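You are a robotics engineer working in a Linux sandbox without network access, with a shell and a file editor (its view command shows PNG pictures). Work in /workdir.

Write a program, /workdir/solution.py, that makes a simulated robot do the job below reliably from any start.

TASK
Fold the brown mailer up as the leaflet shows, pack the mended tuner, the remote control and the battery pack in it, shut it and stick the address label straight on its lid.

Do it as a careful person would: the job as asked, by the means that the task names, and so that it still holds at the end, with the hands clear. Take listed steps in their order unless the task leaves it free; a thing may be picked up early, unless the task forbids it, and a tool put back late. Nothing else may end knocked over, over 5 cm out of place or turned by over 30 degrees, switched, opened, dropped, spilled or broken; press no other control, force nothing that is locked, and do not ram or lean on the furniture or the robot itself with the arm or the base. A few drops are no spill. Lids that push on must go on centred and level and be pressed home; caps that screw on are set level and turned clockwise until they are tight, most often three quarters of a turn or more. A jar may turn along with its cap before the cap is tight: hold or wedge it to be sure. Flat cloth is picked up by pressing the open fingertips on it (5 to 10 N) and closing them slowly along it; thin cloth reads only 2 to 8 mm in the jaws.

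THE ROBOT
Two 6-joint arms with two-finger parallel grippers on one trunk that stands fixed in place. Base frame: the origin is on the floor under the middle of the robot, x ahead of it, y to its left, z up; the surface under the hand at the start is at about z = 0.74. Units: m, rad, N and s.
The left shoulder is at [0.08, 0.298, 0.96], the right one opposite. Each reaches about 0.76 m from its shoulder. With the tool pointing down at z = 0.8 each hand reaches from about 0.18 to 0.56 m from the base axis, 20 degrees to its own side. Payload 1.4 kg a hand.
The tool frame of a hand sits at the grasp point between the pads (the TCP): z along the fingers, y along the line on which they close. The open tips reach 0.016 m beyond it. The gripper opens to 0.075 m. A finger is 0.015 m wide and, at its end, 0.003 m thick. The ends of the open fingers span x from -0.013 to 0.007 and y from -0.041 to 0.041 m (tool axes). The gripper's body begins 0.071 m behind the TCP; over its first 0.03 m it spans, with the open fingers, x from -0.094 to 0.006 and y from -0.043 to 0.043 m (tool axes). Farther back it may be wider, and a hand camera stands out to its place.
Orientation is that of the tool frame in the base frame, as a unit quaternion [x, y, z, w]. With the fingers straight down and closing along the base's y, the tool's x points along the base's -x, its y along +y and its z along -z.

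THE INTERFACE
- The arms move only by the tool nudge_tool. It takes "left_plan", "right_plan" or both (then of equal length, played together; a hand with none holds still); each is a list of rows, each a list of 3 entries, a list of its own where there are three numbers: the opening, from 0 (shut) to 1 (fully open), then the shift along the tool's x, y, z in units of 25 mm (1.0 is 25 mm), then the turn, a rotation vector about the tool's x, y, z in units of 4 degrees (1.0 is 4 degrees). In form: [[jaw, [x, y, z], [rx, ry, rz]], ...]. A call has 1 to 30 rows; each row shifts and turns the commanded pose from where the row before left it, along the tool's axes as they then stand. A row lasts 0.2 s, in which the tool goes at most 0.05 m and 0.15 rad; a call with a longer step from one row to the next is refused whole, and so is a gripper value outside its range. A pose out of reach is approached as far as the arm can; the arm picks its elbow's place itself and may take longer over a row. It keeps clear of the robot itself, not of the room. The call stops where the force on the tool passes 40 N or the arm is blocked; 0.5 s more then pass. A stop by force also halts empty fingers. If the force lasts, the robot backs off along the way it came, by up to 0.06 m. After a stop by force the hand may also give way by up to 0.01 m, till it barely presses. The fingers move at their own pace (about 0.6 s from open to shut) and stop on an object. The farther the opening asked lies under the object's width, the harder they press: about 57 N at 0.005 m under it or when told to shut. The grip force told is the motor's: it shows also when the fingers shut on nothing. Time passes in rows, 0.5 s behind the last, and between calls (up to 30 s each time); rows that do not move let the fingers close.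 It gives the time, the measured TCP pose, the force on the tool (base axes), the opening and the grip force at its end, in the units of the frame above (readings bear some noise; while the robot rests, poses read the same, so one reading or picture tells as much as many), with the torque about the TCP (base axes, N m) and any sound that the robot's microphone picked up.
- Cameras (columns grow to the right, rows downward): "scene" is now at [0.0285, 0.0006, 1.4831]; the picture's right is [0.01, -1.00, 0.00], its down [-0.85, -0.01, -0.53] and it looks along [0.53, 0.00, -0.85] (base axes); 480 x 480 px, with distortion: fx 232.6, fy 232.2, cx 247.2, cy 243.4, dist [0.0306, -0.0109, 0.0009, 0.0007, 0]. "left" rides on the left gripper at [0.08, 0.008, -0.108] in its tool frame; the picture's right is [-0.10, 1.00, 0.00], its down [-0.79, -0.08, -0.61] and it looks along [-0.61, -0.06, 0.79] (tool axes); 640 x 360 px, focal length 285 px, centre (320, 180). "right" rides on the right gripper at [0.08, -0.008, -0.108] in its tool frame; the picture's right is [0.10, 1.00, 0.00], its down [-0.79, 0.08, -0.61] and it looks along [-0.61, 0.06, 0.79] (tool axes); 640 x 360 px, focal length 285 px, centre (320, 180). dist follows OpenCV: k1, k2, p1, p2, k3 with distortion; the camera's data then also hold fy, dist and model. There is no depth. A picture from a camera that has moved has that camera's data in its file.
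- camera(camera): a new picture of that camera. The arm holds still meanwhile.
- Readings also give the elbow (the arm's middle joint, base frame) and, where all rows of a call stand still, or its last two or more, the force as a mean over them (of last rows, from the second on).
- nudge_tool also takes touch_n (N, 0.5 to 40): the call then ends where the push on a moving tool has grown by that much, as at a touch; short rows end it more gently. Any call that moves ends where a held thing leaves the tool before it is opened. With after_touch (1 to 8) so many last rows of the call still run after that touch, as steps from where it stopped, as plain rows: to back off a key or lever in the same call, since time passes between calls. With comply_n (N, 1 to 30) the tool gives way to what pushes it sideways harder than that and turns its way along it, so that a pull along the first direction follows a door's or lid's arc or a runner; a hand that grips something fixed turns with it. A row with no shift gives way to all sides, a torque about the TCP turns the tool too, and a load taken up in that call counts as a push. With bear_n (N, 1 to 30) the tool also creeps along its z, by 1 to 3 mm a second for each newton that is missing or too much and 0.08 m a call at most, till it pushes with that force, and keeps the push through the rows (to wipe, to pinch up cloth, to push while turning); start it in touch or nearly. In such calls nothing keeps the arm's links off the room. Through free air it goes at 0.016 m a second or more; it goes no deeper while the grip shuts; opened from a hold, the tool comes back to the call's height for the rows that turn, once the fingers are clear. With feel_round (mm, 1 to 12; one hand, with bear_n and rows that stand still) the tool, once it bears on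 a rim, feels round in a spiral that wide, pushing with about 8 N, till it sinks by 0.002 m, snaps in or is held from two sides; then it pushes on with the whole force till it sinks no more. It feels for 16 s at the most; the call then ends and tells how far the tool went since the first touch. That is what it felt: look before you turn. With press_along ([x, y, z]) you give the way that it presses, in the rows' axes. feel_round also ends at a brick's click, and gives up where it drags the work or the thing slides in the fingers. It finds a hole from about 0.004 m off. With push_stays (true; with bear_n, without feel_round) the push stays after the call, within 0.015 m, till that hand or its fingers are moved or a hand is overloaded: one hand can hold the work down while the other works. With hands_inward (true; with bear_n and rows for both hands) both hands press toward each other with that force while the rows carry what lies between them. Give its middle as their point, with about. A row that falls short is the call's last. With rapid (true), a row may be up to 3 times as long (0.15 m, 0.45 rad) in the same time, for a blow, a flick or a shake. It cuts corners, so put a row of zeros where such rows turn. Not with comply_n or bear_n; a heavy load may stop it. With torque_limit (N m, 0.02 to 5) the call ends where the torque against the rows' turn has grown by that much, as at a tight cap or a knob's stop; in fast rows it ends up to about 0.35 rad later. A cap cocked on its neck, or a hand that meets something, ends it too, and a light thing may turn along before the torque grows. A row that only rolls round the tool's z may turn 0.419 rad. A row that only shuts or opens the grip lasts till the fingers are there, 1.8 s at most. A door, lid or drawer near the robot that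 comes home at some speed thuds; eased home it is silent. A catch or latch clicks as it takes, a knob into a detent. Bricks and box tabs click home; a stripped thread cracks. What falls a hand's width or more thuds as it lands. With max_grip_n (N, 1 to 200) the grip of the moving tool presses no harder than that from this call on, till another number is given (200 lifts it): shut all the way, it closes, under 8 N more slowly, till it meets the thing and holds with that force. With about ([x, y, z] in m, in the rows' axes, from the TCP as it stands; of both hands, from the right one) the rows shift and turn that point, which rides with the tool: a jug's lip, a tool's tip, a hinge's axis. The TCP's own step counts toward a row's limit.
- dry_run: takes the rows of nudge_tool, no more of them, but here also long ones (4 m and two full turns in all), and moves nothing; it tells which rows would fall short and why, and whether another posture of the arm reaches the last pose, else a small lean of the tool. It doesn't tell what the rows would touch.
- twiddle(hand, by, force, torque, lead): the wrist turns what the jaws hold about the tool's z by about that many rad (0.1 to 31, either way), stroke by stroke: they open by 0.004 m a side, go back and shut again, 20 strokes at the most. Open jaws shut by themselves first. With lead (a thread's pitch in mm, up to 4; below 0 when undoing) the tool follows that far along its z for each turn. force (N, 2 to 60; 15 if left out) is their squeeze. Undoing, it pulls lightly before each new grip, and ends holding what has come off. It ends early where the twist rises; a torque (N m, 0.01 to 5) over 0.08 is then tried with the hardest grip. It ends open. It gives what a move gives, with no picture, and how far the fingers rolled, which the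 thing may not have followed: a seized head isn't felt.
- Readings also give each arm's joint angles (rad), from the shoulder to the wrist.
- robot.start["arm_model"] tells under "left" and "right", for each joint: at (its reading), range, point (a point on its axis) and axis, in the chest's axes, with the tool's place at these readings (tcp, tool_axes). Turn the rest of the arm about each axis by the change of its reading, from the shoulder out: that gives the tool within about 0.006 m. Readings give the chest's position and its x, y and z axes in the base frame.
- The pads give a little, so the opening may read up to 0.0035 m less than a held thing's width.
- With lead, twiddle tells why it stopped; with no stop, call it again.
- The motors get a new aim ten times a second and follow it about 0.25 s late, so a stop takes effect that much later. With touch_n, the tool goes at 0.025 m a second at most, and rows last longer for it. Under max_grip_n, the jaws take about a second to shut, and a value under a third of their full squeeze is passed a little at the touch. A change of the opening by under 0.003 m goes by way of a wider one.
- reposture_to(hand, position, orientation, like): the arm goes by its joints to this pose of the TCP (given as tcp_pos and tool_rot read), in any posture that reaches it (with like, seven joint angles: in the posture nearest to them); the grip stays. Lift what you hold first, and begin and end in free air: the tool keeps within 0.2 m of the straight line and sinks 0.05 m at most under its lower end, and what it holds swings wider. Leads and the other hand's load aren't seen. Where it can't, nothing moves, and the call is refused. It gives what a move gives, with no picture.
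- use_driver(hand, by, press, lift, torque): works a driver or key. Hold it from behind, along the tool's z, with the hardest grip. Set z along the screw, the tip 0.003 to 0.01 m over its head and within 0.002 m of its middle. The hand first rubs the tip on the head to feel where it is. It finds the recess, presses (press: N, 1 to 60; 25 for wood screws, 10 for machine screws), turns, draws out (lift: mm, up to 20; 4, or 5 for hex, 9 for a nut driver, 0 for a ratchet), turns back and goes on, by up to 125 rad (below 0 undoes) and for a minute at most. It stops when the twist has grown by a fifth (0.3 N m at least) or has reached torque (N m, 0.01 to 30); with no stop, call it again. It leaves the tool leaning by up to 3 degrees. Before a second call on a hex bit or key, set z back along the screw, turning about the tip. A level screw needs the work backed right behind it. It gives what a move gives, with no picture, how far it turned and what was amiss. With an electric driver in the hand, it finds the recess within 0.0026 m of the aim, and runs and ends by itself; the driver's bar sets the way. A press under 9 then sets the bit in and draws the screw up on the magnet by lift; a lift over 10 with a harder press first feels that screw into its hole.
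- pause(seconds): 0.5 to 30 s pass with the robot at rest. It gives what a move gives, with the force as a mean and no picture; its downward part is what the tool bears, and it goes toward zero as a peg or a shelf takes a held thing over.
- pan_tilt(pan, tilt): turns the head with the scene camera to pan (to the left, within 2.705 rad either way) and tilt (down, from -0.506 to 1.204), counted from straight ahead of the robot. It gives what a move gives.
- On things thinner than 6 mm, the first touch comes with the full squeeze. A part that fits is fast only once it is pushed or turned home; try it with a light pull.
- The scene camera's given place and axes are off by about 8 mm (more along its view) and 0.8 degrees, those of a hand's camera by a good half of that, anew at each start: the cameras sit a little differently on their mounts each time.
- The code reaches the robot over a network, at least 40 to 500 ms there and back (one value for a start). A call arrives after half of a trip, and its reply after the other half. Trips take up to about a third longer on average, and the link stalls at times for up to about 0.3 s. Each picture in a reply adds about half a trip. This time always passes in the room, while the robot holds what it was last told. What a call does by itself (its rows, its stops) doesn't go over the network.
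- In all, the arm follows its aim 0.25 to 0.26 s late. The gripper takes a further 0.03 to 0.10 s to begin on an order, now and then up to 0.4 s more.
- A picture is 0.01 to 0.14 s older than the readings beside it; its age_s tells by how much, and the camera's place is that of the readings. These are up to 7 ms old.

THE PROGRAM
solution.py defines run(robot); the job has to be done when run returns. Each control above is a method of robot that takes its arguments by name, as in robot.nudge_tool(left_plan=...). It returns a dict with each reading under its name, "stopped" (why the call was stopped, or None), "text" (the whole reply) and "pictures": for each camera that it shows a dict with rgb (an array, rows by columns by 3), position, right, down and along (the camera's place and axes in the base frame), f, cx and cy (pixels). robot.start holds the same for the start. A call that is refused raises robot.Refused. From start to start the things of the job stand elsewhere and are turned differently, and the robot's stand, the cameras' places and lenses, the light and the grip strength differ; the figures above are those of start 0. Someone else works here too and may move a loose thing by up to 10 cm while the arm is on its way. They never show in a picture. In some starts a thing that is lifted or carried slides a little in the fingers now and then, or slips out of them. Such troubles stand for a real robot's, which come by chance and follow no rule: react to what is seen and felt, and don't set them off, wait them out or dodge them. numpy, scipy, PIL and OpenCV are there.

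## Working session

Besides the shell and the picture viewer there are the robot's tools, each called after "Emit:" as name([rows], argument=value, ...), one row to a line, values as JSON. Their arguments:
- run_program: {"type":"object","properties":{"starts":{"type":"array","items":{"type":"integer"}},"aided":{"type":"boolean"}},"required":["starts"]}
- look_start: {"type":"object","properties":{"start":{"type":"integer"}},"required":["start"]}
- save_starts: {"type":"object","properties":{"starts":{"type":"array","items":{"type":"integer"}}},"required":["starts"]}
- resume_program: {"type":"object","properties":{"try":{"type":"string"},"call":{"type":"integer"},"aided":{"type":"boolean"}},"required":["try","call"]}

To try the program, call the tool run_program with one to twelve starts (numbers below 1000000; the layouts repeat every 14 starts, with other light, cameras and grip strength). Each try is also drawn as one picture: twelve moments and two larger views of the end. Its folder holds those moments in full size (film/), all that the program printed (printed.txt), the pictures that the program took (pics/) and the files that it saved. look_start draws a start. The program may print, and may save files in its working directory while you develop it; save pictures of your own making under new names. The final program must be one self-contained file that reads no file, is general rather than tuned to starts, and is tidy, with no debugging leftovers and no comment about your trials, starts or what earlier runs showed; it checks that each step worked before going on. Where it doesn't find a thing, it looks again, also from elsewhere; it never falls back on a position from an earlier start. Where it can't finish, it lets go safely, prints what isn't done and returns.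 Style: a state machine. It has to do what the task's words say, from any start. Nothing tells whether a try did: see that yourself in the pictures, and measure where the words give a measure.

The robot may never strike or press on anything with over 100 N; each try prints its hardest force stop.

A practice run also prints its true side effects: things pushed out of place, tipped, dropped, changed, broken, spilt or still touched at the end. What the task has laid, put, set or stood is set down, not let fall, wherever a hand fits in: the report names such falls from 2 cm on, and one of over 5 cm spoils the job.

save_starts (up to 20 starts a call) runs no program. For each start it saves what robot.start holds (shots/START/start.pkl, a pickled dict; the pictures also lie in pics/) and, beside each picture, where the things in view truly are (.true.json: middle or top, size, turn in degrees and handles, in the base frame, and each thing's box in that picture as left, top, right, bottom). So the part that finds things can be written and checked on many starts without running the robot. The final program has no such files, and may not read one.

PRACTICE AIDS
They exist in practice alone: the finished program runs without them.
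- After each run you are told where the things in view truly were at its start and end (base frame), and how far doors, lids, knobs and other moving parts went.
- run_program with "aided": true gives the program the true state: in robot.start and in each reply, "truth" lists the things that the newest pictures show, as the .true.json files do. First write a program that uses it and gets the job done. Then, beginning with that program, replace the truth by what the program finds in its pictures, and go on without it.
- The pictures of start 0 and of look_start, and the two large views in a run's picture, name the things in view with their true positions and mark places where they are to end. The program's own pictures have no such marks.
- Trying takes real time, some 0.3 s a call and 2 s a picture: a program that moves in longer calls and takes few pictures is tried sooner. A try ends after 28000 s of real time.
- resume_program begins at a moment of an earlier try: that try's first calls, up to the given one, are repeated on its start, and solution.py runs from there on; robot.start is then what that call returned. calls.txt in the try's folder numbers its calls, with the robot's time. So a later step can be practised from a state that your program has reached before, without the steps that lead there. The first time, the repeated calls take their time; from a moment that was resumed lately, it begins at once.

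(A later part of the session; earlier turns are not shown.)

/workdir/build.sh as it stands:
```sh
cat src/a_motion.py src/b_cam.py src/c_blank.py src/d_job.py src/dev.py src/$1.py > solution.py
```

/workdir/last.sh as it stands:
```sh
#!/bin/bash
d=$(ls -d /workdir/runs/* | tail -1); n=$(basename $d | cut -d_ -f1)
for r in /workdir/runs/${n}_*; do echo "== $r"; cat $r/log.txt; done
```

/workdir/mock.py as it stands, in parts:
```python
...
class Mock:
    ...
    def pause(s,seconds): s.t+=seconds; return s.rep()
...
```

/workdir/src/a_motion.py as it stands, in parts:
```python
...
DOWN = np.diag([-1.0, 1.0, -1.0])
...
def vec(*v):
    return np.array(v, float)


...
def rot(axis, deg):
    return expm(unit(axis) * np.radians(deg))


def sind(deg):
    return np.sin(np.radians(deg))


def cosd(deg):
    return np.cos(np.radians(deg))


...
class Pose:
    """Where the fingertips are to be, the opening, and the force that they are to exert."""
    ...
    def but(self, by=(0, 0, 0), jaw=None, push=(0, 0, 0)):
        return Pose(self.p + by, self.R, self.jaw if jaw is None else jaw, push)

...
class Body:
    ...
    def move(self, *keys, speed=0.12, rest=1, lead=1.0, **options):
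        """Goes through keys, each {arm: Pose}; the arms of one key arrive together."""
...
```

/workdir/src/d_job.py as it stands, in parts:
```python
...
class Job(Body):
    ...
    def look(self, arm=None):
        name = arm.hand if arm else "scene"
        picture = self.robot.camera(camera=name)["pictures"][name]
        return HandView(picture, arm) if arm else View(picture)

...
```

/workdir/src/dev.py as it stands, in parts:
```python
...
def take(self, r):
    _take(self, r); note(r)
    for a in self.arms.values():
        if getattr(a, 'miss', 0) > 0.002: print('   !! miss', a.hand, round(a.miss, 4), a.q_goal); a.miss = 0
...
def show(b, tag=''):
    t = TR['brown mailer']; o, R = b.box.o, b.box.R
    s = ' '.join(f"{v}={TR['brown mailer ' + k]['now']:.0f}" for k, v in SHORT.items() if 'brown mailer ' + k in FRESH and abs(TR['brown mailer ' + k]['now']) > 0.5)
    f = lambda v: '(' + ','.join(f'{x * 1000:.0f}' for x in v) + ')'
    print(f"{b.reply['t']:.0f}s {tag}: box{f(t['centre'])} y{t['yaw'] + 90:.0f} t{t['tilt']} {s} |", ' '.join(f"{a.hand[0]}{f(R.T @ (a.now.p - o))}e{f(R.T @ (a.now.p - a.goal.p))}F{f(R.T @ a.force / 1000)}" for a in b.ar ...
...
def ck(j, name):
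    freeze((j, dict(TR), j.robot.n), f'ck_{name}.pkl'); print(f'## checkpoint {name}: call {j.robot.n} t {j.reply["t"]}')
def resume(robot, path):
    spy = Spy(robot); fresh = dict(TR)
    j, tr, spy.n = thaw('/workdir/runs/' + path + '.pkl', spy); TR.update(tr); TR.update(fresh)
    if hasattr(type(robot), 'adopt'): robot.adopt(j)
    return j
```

```bash
cd /workdir && bash last.sh
```

```text
== /workdir/runs/017_start12
64s in: box(362,-7,742) y-3 t0  | l(-86,117,7)e(-1,-6,2)F(-4,11,5) r(-85,-121,7)e(-0,3,2)F(-2,-11,4)
67s arc: box(367,-5,742) y-4 t0 lfe=10 rfe=11 | l(-87,89,61)e(-2,-1,-0)F(-0,1,-3) r(-86,-88,62)e(-1,2,1)F(0,-1,-3)
69s free: box(367,-5,742) y-4 t0 lfe=10 rfe=11 | l(-87,141,11)e(-2,3,-4)F(1,-2,2) r(-88,-141,13)e(-3,-3,-2)F(0,1,2)
72s push90: box(366,-6,742) y-4 t0 lfe=74 rfe=76 | l(-87,77,48)e(-2,12,-3)F(-3,4,1) r(-86,-76,50)e(-1,-11,-2)F(-2,-3,-0)
74s back: box(365,-7,742) y-4 t0 lfe=44 rfe=46 | l(-87,103,32)e(-2,4,-3)F(0,1,2) r(-88,-103,34)e(-3,-4,-0)F(1,-0,3)
   !! left hand out of reach, approached as far as the arm can: row 8 (row 8: the arm would meet the other arm; short by 0.007 m and 0.0 rad)
76s push108: box(366,-7,742) y-3 t0 lfe=84 rfe=98 | l(-87,65,51)e(-2,14,1)F(-2,3,2) r(-85,-58,50)e(-0,-7,0)F(-3,-4,1)
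78s back: box(366,-7,742) y-3 t1 lfe=53 rfe=63 | l(-87,96,45)e(-2,7,0)F(3,-2,-0) r(-87,-90,44)e(-2,-2,-1)F(2,2,-1)
   !! left hand out of reach, approached as far as the arm can: row 7 (row 7: the arm would meet the other arm; short by 0.008 m and 0.017 rad) | right hand out of reach, approached as far as the arm can: row 7 (row 7: the arm would meet the other arm; short by 0.008 m and 0.017 rad) | stopped in row 7 (left hand): the arm was blocked (hand on something outside); the commanded pose is now the measured o
80s push130: box(365,-8,742) y-3 t0 lfe=80 rfe=94 | l(-88,69,51)e(-3,34,9)F(1,-1,1) r(-87,-64,49)e(-2,-29,7)F(2,1,0)
   !! left hand out of reach, approached as far as the arm can: row 1 (row 1: the arm would meet the other arm; short by 0.031 m and 0.035 rad) | right hand out of reach, approached as far as the arm can: row 1 (row 1: the arm would meet the other arm; short by 0.013 m and 0.017 rad)
80s back: box(365,-8,742) y-3 t0 lfe=80 rfe=104 | l(-91,66,50)e(-6,-7,-1)F(-2,4,0) r(-92,-55,44)e(-7,17,-7)F(-2,-5,1)
   !! left hand out of reach, approached as far as the arm can: row 2 (row 2: the arm would meet the other arm; short by 0.009 m and 0.035 rad) | right hand out of reach, approached as far as the arm can: row 2 (row 2: the arm would meet the other arm; short by 0.008 m and 0.035 rad) | stopped in row 2 (left hand): the arm was blocked (hand on something outside); the commanded pose is now the measured o
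81s push150: box(365,-8,742) y-3 t0 lfe=81 rfe=105 | l(-88,68,51)e(-3,43,20)F(0,0,0) r(-89,-56,45)e(-4,-31,14)F(1,-1,0)
   !! left hand out of reach, approached as far as the arm can: row 1 (row 1: the arm would meet the other arm; short by 0.02 m and 0.017 rad) | right hand out of reach, approached as far as the arm can: row 1 (row 1: the arm would meet the other arm; short by 0.01 m and 0.017 rad)
82s back: box(365,-8,742) y-3 t0 lfe=81 rfe=106 | l(-91,66,49)e(-6,9,-2)F(-1,3,2) r(-92,-54,41)e(-7,3,-10)F(-1,-4,2)
93s 10s: box(365,-8,741) y-3 t0 lfe=82 rfe=107 | l(-91,65,49)e(-6,8,-3)F(-2,2,1) r(-92,-54,41)e(-7,3,-11)F(-2,-3,2)
   !! left hand out of reach, approached as far as the arm can: row 1 (row 1: the arm would meet the other arm; short by 0.02 m and 0.017 rad)
   !! right hand out of reach, approached as far as the arm can: row 1 (row 1: the arm would meet the other arm; short by 0.021 m and 0.07 rad)
   !! left hand out of reach, approached as far as the arm can: row 12 (row 12: the arm would meet the other arm; short by 0.006 m and 0.017 rad) | right hand out of reach, approached as far as the arm can: row 12 (row 12: the arm would meet the other arm; short by 0.021 m and 0.052 rad)
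98s in: box(370,-10,742) y-5 t0 lfe=80 rfe=91 | l(-72,60,5)e(-72,-157,0)F(-2,7,21) r(-95,-63,19)e(-95,154,14)F(-1,-5,2)
   !! stopped in row 4 (left hand): the arm was blocked (hand on something outside); the commanded pose is now the measured one
99s arc: box(368,-11,742) y-5 t0 lfe=80 rfe=89 | l(-71,61,6)e(-71,-95,-74)F(-0,1,4) r(-99,-65,20)e(-99,91,-60)F(0,1,1)
101s free: box(371,-15,742) y-4 t0 lfe=46 rfe=63 | l(-4,159,92)e(-4,0,-3)F(-0,-0,-2) r(-1,-159,92)e(-1,-1,-3)F(-0,1,-2)
## checkpoint sides: call 49 t 101.1
```

```bash
cd /workdir
cat > src/exp8.py <<'E'
def run(robot):
    j=resume(robot,'014_start12/ck_cal')
    B=j.box
    def both(u,hinge,r,th,F=0,tilt=8,dz=0,down=0,w=0.075,off=0,T=0):
        out={}
        for A in (j.left,j.right):
            s=A.side;R=B.R@rot(X,-s*tilt)@DOWN
            p=B.out([u,s*(hinge+r*cosd(th)+off*sind(th)),0.0015+r*sind(th)-off*cosd(th)+dz])-R[:,1]*s*w/2
            out[A]=Pose(p,R,w,B.R@vec(0,-s*(F*cosd(th)+T*sind(th)),-F*sind(th)+T*cosd(th)-down))
        return out
    def start(u,h,r):
        j.move(both(u,h,r+0.006,0,dz=0.025),speed=0.2)
        j.move(both(u,h,r+0.006,0,dz=-0.0015),both(u,h,r+0.006,0,dz=-0.0015,down=8),both(u,h,r,0,F=10,dz=-0.0015,down=8),both(u,h,r,0,F=10,dz=-0.0015,down=3),speed=0.025);show(j,'in')
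    u,h,r=-0.085,0.1005,0.0605
    start(u,h,r)
    for th in (0,10,20,27,33):
        j.move(both(u,h,r,th,F=10),speed=0.05);show(j,'arc');j.look(j.left)
    j.move(both(u,h,r,50),both(u,h,r+0.015,30),both(u,h,r+0.015,6),speed=0.1);show(j,'free')
    j.move(*[both(u,h,0.045,a,off=0.0015) for a in np.linspace(8,80,8)],both(u,h,0.06,35,off=0.005,tilt=20),both(u,h,0.075,30,off=0.005,tilt=35),speed=0.08);show(j,f'push')
    j.move(both(u,h,0.085,60,off=0.0,tilt=35),both(u,h,0.085,60,off=0.0,tilt=35,w=0),both(u,h,0.085,25,off=0.0,tilt=45,w=0))
    last=25
    for th in (115,135,155):
        j.move(*[both(u,h,0.045,a,off=0.004,w=0,tilt=45-a/8,T=1+a/50) for a in np.linspace(last,th,8)],speed=0.08);show(j,f'push{th}')
        last=th-65
        j.move(*[both(u,h,0.045,a,off=0.004,w=0,tilt=45-a/8) for a in np.linspace(th,last,4)],speed=0.08);show(j,f'back')
    j.take(robot.pause(seconds=20));j.robot.n+=1;show(j,'20s');j.look()
    u,h,r=0,0.180,0.074
    j.move({A:A.goal.but(by=0.05*Z) for A in (j.left,j.right)},both(u,h,r+0.008,0,dz=0.09))
    start(u,h,r);j.look(j.left)
    for th in (15,30,45,60,75):
        j.move(both(u,h,r,th,F=10,tilt=8-max(0,th-15)*0.8),speed=0.04);show(j,'arc')
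    j.move(both(u,h,r+0.015,80),speed=0.03);show(j,'free')
E
bash build.sh exp8 && python3 mock.py 12
```

```text
time 83 calls 25
```

Emit:
resume_program(try="014_start12", call=29, aided=true)

```text
start 12: the program ran to its end; ended at 133 s after 33 calls; force stops 0; side effects: none; picture: runs/018_start12/film.png
truly, at the start (base frame, m): brown mailer middle [0.362, -0.005, 0.741], turned -93.0 degrees; mended tuner middle [0.496, 0.295, 0.749], turned -1.0 degrees; brown mailer inside top [0.366, -0.006, 0.743], turned -93.0 degrees; remote control middle [0.332, 0.303, 0.748], turned -89.0 degrees; battery pack middle [0.663, 0.245, 0.748], turned -66.0 degrees; address label middle [0.358, -0.433, 0.815], turned -68.0 degrees; brown mailer left inner wall middle [0.374, 0.213, 0.741], turned to 0.0 degrees (shut 90.0, open 0.0); brown mailer left wall top middle [0.372, 0.174, 0.741], turned to 0.0 degrees (shut 90.0, open 0.0); brown mailer right outer wall middle [0.354, -0.145, 0.741], turned to 0.0 degrees (shut 90.0, open 0.0); brown mailer right front ear middle [0.256, -0.129, 0.741], turned to -0.0 degrees (shut 90.0, open 0.0); brown mailer left outer wall middle [0.37, 0.134, 0.741], turned to 0.0 degrees (shut 90.0, open 0.0); brown mailer right wall top middle [0.352, -0.185, 0.741], turned to 0.0 degrees (shut 90.0, open 0.0); brown mailer front wall middle [0.262, 0.0, 0.741], turned to 0.0 degrees (shut 90.0, open 0.0); brown mailer left front ear middle [0.27, 0.129, 0.741], turned to -0.0 degrees (shut 90.0, open 0.0); brown mailer right inner wall middle [0.35, -0.224, 0.741], turned to 0.0 degrees (shut 90.0, open 0.0); brown mailer right back ear middle [0.454, -0.14, 0.741], turned to 0.0 degrees (shut 90.0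, open 0.0)
truly, at the end (base frame, m): brown mailer middle [0.369, -0.016, 0.742], turned -93.0 degrees; mended tuner middle [0.496, 0.295, 0.749], turned -1.0 degrees; brown mailer inside top [0.373, -0.016, 0.743], turned -93.0 degrees; remote control middle [0.339, 0.265, 0.748], turned -97.0 degrees; battery pack middle [0.663, 0.245, 0.748], turned -66.0 degrees; address label middle [0.358, -0.433, 0.815], turned -68.0 degrees; brown mailer left inner wall middle [0.38, 0.203, 0.742], turned to -0.0 degrees (shut 90.0, open 0.0); brown mailer left wall top middle [0.378, 0.164, 0.742], turned to -0.0 degrees (shut 90.0, open 0.0); brown mailer right inner wall middle [0.358, -0.234, 0.742], turned to 0.0 degrees (shut 90.0, open 0.0); brown mailer right wall top middle [0.36, -0.195, 0.742], turned to 0.0 degrees (shut 90.0, open 0.0); brown mailer right outer wall middle [0.362, -0.155, 0.742], turned to 0.0 degrees (shut 90.0, open 0.0); brown mailer left outer wall middle [0.376, 0.124, 0.742], turned to 0.0 degrees (shut 90.0, open 0.0); brown mailer right front ear middle [0.263, -0.137, 0.752], turned to 22.3 degrees (shut 90.0, open 0.0); brown mailer left front ear middle [0.276, 0.114, 0.757], turned to 31.4 degrees (shut 90.0, open 0.0); brown mailer right back ear middle [0.461, -0.149, 0.742], turned to 0.0 degrees (shut 90.0, open 0.0); brown mailer left back ear middle [0.474, 0.108, 0.742], turned to 0.0 degrees (shut 90.0, open 0.0)
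truly, parts that move: brown mailer left inner wall turns from 90 (shut) to 0 (open) degrees: 0 at the start, 0 to 0 on the way, -0 at the end; brown mailer left wall top turns from 90 (shut) to 0 (open) degrees: 0 at the start, 0 to 0 on the way, -0 at the end; brown mailer right outer wall turns from 90 (shut) to 0 (open) degrees: 0 at the start, 0 to 0 on the way, 0 at the end; brown mailer right front ear turns from 90 (shut) to 0 (open) degrees: -0 at the start, -0 to 25.9 on the way, 22.3 at the end; brown mailer left outer wall turns from 90 (shut) to 0 (open) degrees: 0 at the start, 0 to 0 on the way, 0 at the end; brown mailer right wall top turns from 90 (shut) to 0 (open) degrees: 0 at the start, 0 to 0 on the way, 0 at the end; brown mailer front wall turns from 90 (shut) to 0 (open) degrees: 0 at the start, -0.2 to 0 on the way, 0 at the end; brown mailer left front ear turns from 90 (shut) to 0 (open) degrees: -0 at the start, -0 to 31.6 on the way, 31.4 at the end
```

```bash
cd /workdir && bash last.sh | cut -c1-200; rm -f v/a.png; python3 - <<'E'
import cv2,glob,numpy as np
d=sorted(glob.glob('runs/*'))[-1]
fs=sorted(glob.glob(d+'/pics/*left.png'))[-6:]
ims=[cv2.resize(cv2.imread(f)[::-1,::-1][165:255,195:305],None,fx=4,fy=4,interpolation=cv2.INTER_CUBIC) for f in fs]
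cv2.imwrite('v/a.png',np.vstack([np.hstack(ims[:3]),np.hstack(ims[3:])]))
E
```

```text
== /workdir/runs/018_start12
64s in: box(362,-7,742) y-3 t0  | l(-86,117,7)e(-1,-6,2)F(-4,11,5) r(-85,-121,7)e(-0,3,2)F(-2,-11,4)
65s arc: box(365,-7,742) y-3 t0 lfe=3 rfe=2 | l(-86,115,10)e(-1,-9,3)F(2,5,-2) r(-85,-120,9)e(0,4,2)F(3,-5,-2)
66s arc: box(366,-7,742) y-3 t0 lfe=9 rfe=9 | l(-84,115,16)e(1,-8,-1)F(-2,7,-2) r(-83,-119,16)e(2,4,-1)F(-1,-8,-4)
68s arc: box(367,-7,741) y-3 t0 lfe=20 rfe=18 | l(-82,114,27)e(3,-6,-0)F(0,8,-1) r(-82,-118,25)e(3,2,-2)F(-0,-9,-2)
69s arc: box(367,-7,741) y-3 t0 lfe=25 rfe=26 | l(-82,112,32)e(3,-5,-2)F(1,9,-0) r(-81,-115,33)e(4,2,-1)F(0,-7,-0)
70s arc: box(367,-4,742) y-3 t0 lfe=7 rfe=7 | l(-74,82,43)e(11,-32,3)F(1,-0,-2) r(-72,-79,47)e(13,35,8)F(1,-1,-2)
73s free: box(367,-4,742) y-3 t0 lfe=7 rfe=7 | l(-89,138,11)e(-4,0,-4)F(0,-2,1) r(-88,-140,13)e(-3,-1,-1)F(-0,2,2)
77s push: box(367,-1,741) y-4 t0 lfe=32 rfe=22 | l(-85,139,54)e(-0,1,-2)F(1,-1,2) r(-88,-138,56)e(-3,-0,-1)F(3,1,-2)
   !! right hand out of reach, approached as far as the arm can: row 7 (row 7: the arm would meet the robot's body; short by 0.017 m and 0.052 rad)
   !! right hand out of reach, approached as far as the arm can: row 1 (row 1: the arm would meet the robot's body; short by 0.017 m and 0.07 rad)
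80s push115: box(367,-1,741) y-4 t0 lfe=32 rfe=22 | l(-84,163,34)e(1,78,-10)F(2,2,-2) r(-85,-167,47)e(0,-82,3)F(-1,-0,2)
   !! right hand out of reach, approached as far as the arm can: row 3 (row 3: the arm would meet the robot's body; short by 0.013 m and 0.035 rad)
81s back: box(367,-1,741) y-4 t0 lfe=32 rfe=22 | l(-77,181,42)e(8,48,8)F(-2,-1,1) r(-75,-172,50)e(10,-40,17)F(1,1,0)
84s push135: box(367,-1,741) y-4 t0 lfe=32 rfe=22 | l(-68,112,63)e(17,40,27)F(2,2,3) r(-75,-107,67)e(10,-36,31)F(-2,-1,1)
86s back: box(367,-1,741) y-4 t0 lfe=32 rfe=22 | l(-87,172,50)e(-2,52,7)F(-1,-2,2) r(-73,-162,64)e(12,-42,22)F(-1,1,2)
88s push155: box(367,-1,741) y-4 t0 lfe=32 rfe=22 | l(-72,107,46)e(13,45,22)F(0,0,1) r(-74,-101,52)e(11,-39,28)F(-3,-1,1)
91s back: box(367,-1,741) y-4 t0 lfe=32 rfe=22 | l(-80,159,68)e(5,54,22)F(-1,-1,0) r(-72,-146,76)e(13,-42,30)F(1,1,0)
112s 20s: box(367,-1,741) y-4 t0 lfe=32 rfe=22 | l(-82,160,68)e(3,55,21)F(-0,-2,0) r(-73,-147,76)e(12,-42,30)F(1,0,0)
120s in: box(369,-15,742) y-3 t0 lfe=31 rfe=22 | l(18,226,30)e(18,9,25)F(-3,3,5) r(18,-215,30)e(18,2,25)F(-2,-1,-2)
122s arc: box(369,-16,742) y-3 t0 lfe=31 rfe=22 | l(14,222,52)e(14,7,26)F(2,0,-2) r(18,-215,62)e(18,-1,36)F(0,-0,-3)
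124s arc: box(369,-16,742) y-3 t0 lfe=31 rfe=22 | l(8,209,43)e(8,3,7)F(-1,1,0) r(17,-205,57)e(17,2,21)F(-2,-0,0)
125s arc: box(369,-16,742) y-3 t0 lfe=31 rfe=22 | l(14,201,46)e(14,4,2)F(-4,2,1) r(22,-194,62)e(22,2,18)F(-4,-2,0)
127s arc: box(369,-16,742) y-3 t0 lfe=31 rfe=22 | l(16,191,42)e(16,7,-6)F(-3,2,1) r(23,-185,55)e(23,-1,7)F(-3,-3,0)
128s arc: box(369,-16,742) y-3 t0 lfe=31 rfe=22 | l(15,185,33)e(15,14,-16)F(-4,2,0) r(22,-178,46)e(22,-7,-3)F(-4,-2,1)
133s free: box(369,-16,742) y-3 t0 lfe=31 rfe=22 | l(8,215,112)e(8,57,18)F(4,0,0) r(5,-205,125)e(5,-47,31)F(4,0,0)
```

```bash
cd /workdir && ls && cat src/a_motion.py
```

```text
build.sh
last.sh
mock.py
mont.py
pics
runs
shots
solution.py
src
start0
t_cal.py
t_cal2.py
t_cal3.py
t_cal4.py
t_rect.py
t_scene.py
v
import numpy as np
import cv2
from scipy import ndimage
from scipy.optimize import least_squares
from scipy.spatial.transform import Rotation

# ---------------------------------------------------------------- geometry

X, Y, Z = np.eye(3)
HANDS = ("left", "right")
DOWN = np.diag([-1.0, 1.0, -1.0])
TIP = np.array([0.0, 0.0, 0.016])  # end of the fingers in the tool frame
JAW_MAX = 0.075


def vec(*v):
    return np.array(v, float)


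def unit(v):
    return np.asarray(v, float) / np.linalg.norm(v)


def expm(w):
    return cv2.Rodrigues(np.asarray(w, float))[0]


def logm(R):
    return Rotation.from_matrix(R).as_rotvec()


def rot(axis, deg):
    return expm(unit(axis) * np.radians(deg))


def sind(deg):
    return np.sin(np.radians(deg))


def cosd(deg):
    return np.cos(np.radians(deg))


def wrap(deg, period=360.0):
    return (deg + period / 2) % period - period / 2


def ori(yaw=0.0, pitch=0.0, roll=0.0):
    """Fingers down, leaned by pitch toward the heading yaw, then rolled about themselves."""
    return rot(Z, yaw) @ rot(Y, -pitch) @ DOWN @ rot(Z, roll)


def newton_step(misses, x, size=1e-5):
    """One Gauss-Newton step toward the least squares of misses(x)."""
    r = misses(x)
    J = np.array([misses(x + size * e) - r for e in np.eye(len(x))]).T / size
    return x - np.linalg.lstsq(J, r, rcond=None)[0]


class Failed(Exception):
    """A step did not work."""


# ---------------------------------------------------------------- arms

JOINTS = [0, 1, 3, 4, 5, 6]
STIFFNESS = vec(80, 80, 80, 10, 10, 10)  # N m / rad
LAG = vec(0, 0, 0, 0.45, 0.45, 0.45)  # rows by which the wrist follows later than the arm
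PLAY = np.radians([0.22, 0.09, 0.0, 0.04, 0.09, 0.08])  # by which a link trails its motor
# An arm's errors: link angles minus motor readings (6), shift of the tool (3), shift and turn of the camera's mount (6).
ERROR_GUESS = np.r_[np.radians([0.0, 0.0, 0.4, 0.0, 0.0, 0.0]), np.zeros(9)]
ERROR_SPREAD = np.r_[np.radians([0.5, 0.5, 0.5, 3.0, 3.0, 3.0]), [0.002] * 3, [0.004] * 3, [0.008] * 3]
MIDDLE_POSTURE = vec(0.0, 0.55, 1.5, 0.9, 1.57, 0.0)
LIMIT_MARGIN = 0.10


class Pose:
    """Where the fingertips are to be, the opening, and the force that they are to exert."""

    def __init__(self, p, R, jaw=0.0, push=(0, 0, 0)):
        self.p, self.R, self.jaw, self.push = np.array(p, float), R, jaw, np.array(push, float)

    def but(self, by=(0, 0, 0), jaw=None, push=(0, 0, 0)):
        return Pose(self.p + by, self.R, self.jaw if jaw is None else jaw, push)

    def toward(self, other, s):
        return Pose(self.p + s * (other.p - self.p), self.R @ expm(s * logm(self.R.T @ other.R)),
                    self.jaw + s * (other.jaw - self.jaw), self.push + s * (other.push - self.push))


class Arm:
    def __init__(self, start, hand):
        model, chest = start["arm_model"][hand], np.array(start["chest position"])
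        self.hand = hand
        self.side = 1 if hand == "left" else -1
        self.q0 = np.array(model["at"])[JOINTS]
        self.limits = np.array(model["range"])[JOINTS] + [LIMIT_MARGIN, -LIMIT_MARGIN]
        self.limits[2, 0] = 0.42  # the elbow stays bent
        self.points = np.array(model["point"])[JOINTS] + chest
        self.axes = np.array([unit(model["axis"][j]) for j in JOINTS])
        self.R0 = Rotation.from_matrix(np.array(model["tool_axes"]).T).as_matrix()
        self.p0 = np.array(model["tcp"]) + chest + self.R0 @ TIP
        self.read(start)
        self.sent = Pose(self.p0 - self.R0 @ TIP, self.R0, self.width)
        self.way = np.zeros(6)
        self.set_errors(ERROR_GUESS)
        self.miss = 0.0
        self.q_goal = self.q.copy()
        self.goal = Pose(*self.true_fk(self.q)[:2], self.width)

    def read(self, reply):
        self.q = np.array(reply[self.hand + "_joint angles"])[JOINTS]
        self.width = reply[self.hand + "_gripper_width"]
        self.force = np.array(reply[self.hand + "_ft_force"])

    def aim_is_reading(self, reply):
        self.sent = Pose(reply[self.hand + "_tcp_pos"], Rotation.from_quat(reply[self.hand + "_tool_rot"]).as_matrix(), self.sent.jaw)

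    def fk(self, q):
        """Fingertip place, tool axes and Jacobian as the robot itself reckons them."""
        R, t = np.eye(3), np.zeros(3)
        points, axes = np.zeros((6, 3)), np.zeros((6, 3))
        for i in range(6):
            points[i], axes[i] = R @ self.points[i] + t, R @ self.axes[i]
            R = R @ expm(self.axes[i] * (q[i] - self.q0[i]))
            t = points[i] - R @ self.points[i]
        p = R @ self.p0 + t
        a, r = axes.T, (p - points).T
        return p, R @ self.R0, np.concatenate([a[[1, 2, 0]] * r[[2, 0, 1]] - a[[2, 0, 1]] * r[[1, 2, 0]], a])

    def set_errors(self, errors):
        self.errors, self.offset, self.mount = errors, errors[:6], errors[9:]
        self.shift = errors[6:9] + self.fk(MIDDLE_POSTURE)[0] - self.fk(MIDDLE_POSTURE + self.offset)[0]

    def true_fk(self, q):
        p, R, J = self.fk(q + self.offset)
        return p + self.shift, R, J

    def solve(self, p, R, q=None):
        """Joint readings that bring the fingertips to a pose, and by how much they miss it."""
        q = (self.q_goal if q is None else q).copy()
        weight = vec(1, 1, 1, 0.1, 0.1, 0.1)
        for _ in range(60):
            pc, Rc, J = self.true_fk(q)
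            e = weight * np.r_[p - pc, logm(R @ Rc.T)]
            J = weight[:, None] * J
            dq = np.linalg.solve(J.T @ J + 2e-5 * np.eye(6), J.T @ e)
            stuck = ((q <= self.limits[:, 0]) & (dq < 0)) | ((q >= self.limits[:, 1]) & (dq > 0))
            if stuck.any():
                J[:, stuck] = 0
                dq = np.linalg.solve(J.T @ J + 2e-5 * np.eye(6), J.T @ e)
            if np.abs(dq).max() < 1e-4:
                break
            q = np.clip(q + dq * min(1.0, 0.3 / np.abs(dq).max()), *self.limits.T)
        return q, np.linalg.norm(e)

    def friction(self, q):
        """How far each joint trails its aim (rad); the shoulder's share grows with its load."""
        shoulder = np.clip(0.0165 + 0.016 * np.sin(q[1]), 0.010, 0.031)
        return vec(0.005, shoulder, 0.0175, 0.015, 0.0125, 0.0125) + PLAY

    @property
    def now(self):
        return Pose(*self.true_fk(self.q - PLAY * self.way)[:2], self.goal.jaw)

    def aims(self, poses, lead):
        """Aims for a run of poses; each joint's aim leads by its friction and by the push asked for."""
        aims, at = [], self.q - PLAY * self.way
        for pose in poses:
            q, miss = self.solve(pose.p, pose.R)
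            self.miss = max(self.miss, miss)
            moving = np.abs(q - at) > 0.002
            self.way = np.where(moving, np.sign(q - at), self.way)
            at = np.where(moving, q, at)
            give = self.fk(q)[2][:3].T @ pose.push / STIFFNESS
            aim = np.clip(q + lead * self.way * self.friction(q) + give + LAG * (q - self.q_goal), *(self.limits + [-0.03, 0.03]).T)
            p, R, _ = self.fk(aim)
            aims.append(Pose(p - R @ TIP, R, pose.jaw))
            self.q_goal, self.goal = q, pose
        return aims

    def row(self, aim):
        shift = self.sent.R.T @ (aim.p - self.sent.p)
        turn = np.degrees(logm(self.sent.R.T @ aim.R))
        self.sent = aim
        return [float(np.clip(aim.jaw / JAW_MAX, 0, 1)), (shift / 0.025).tolist(), (turn / 4).tolist()]


def between(first, keys, shift, turn, load=np.inf):
    """Fills in steps between keys, each {arm: Pose}, so that none is longer than the bounds."""
    last, steps = dict(first), []
    for key in keys:
        n = 1
        for arm, pose in key.items():
            was = last[arm]
            size = max(np.linalg.norm(pose.p - was.p) / shift, np.linalg.norm(logm(was.R.T @ pose.R)) / turn,
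                       np.linalg.norm(pose.push - was.push) / load)
            n = max(n, int(np.ceil(size - 1e-6)))
        steps += [{arm: was.toward(key.get(arm, was), i / n) for arm, was in last.items()} for i in range(1, n + 1)]
        last.update(key)
    return steps


class Body:
    def __init__(self, robot):
        self.robot = robot
        self.arms = {hand: Arm(robot.start, hand) for hand in HANDS}
        self.left, self.right = self.arms["left"], self.arms["right"]
        self.reply = robot.start

    def take(self, reply):
        self.reply = reply
        for arm in self.arms.values():
            arm.read(reply)
            if "commanded pose is now the measured one" in reply["text"]:
                arm.aim_is_reading(reply)

    def move(self, *keys, speed=0.12, rest=1, lead=1.0, **options):
        """Goes through keys, each {arm: Pose}; the arms of one key arrive together."""
        arms = [arm for arm in self.arms.values() if any(arm in key for key in keys)]
        steps = between({arm: arm.goal for arm in arms}, keys, 0.2 * speed, min(0.1, 0.02 + speed), 2.5)
        steps += steps[-1:] * rest
        for i in range(0, len(steps), 26):
            aims = zip(*[arm.aims([step[arm] for step in steps[i:i + 26]], lead) for arm in arms])
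            aims = between({arm: arm.sent for arm in arms}, [dict(zip(arms, aim)) for aim in aims], 0.049, 0.148)
            for j in range(0, len(aims), 30):
                plans = {arm.hand + "_plan": [arm.row(aim[arm]) for aim in aims[j:j + 30]] for arm in arms}
                self.take(self.robot.nudge_tool(**plans, **options))
```

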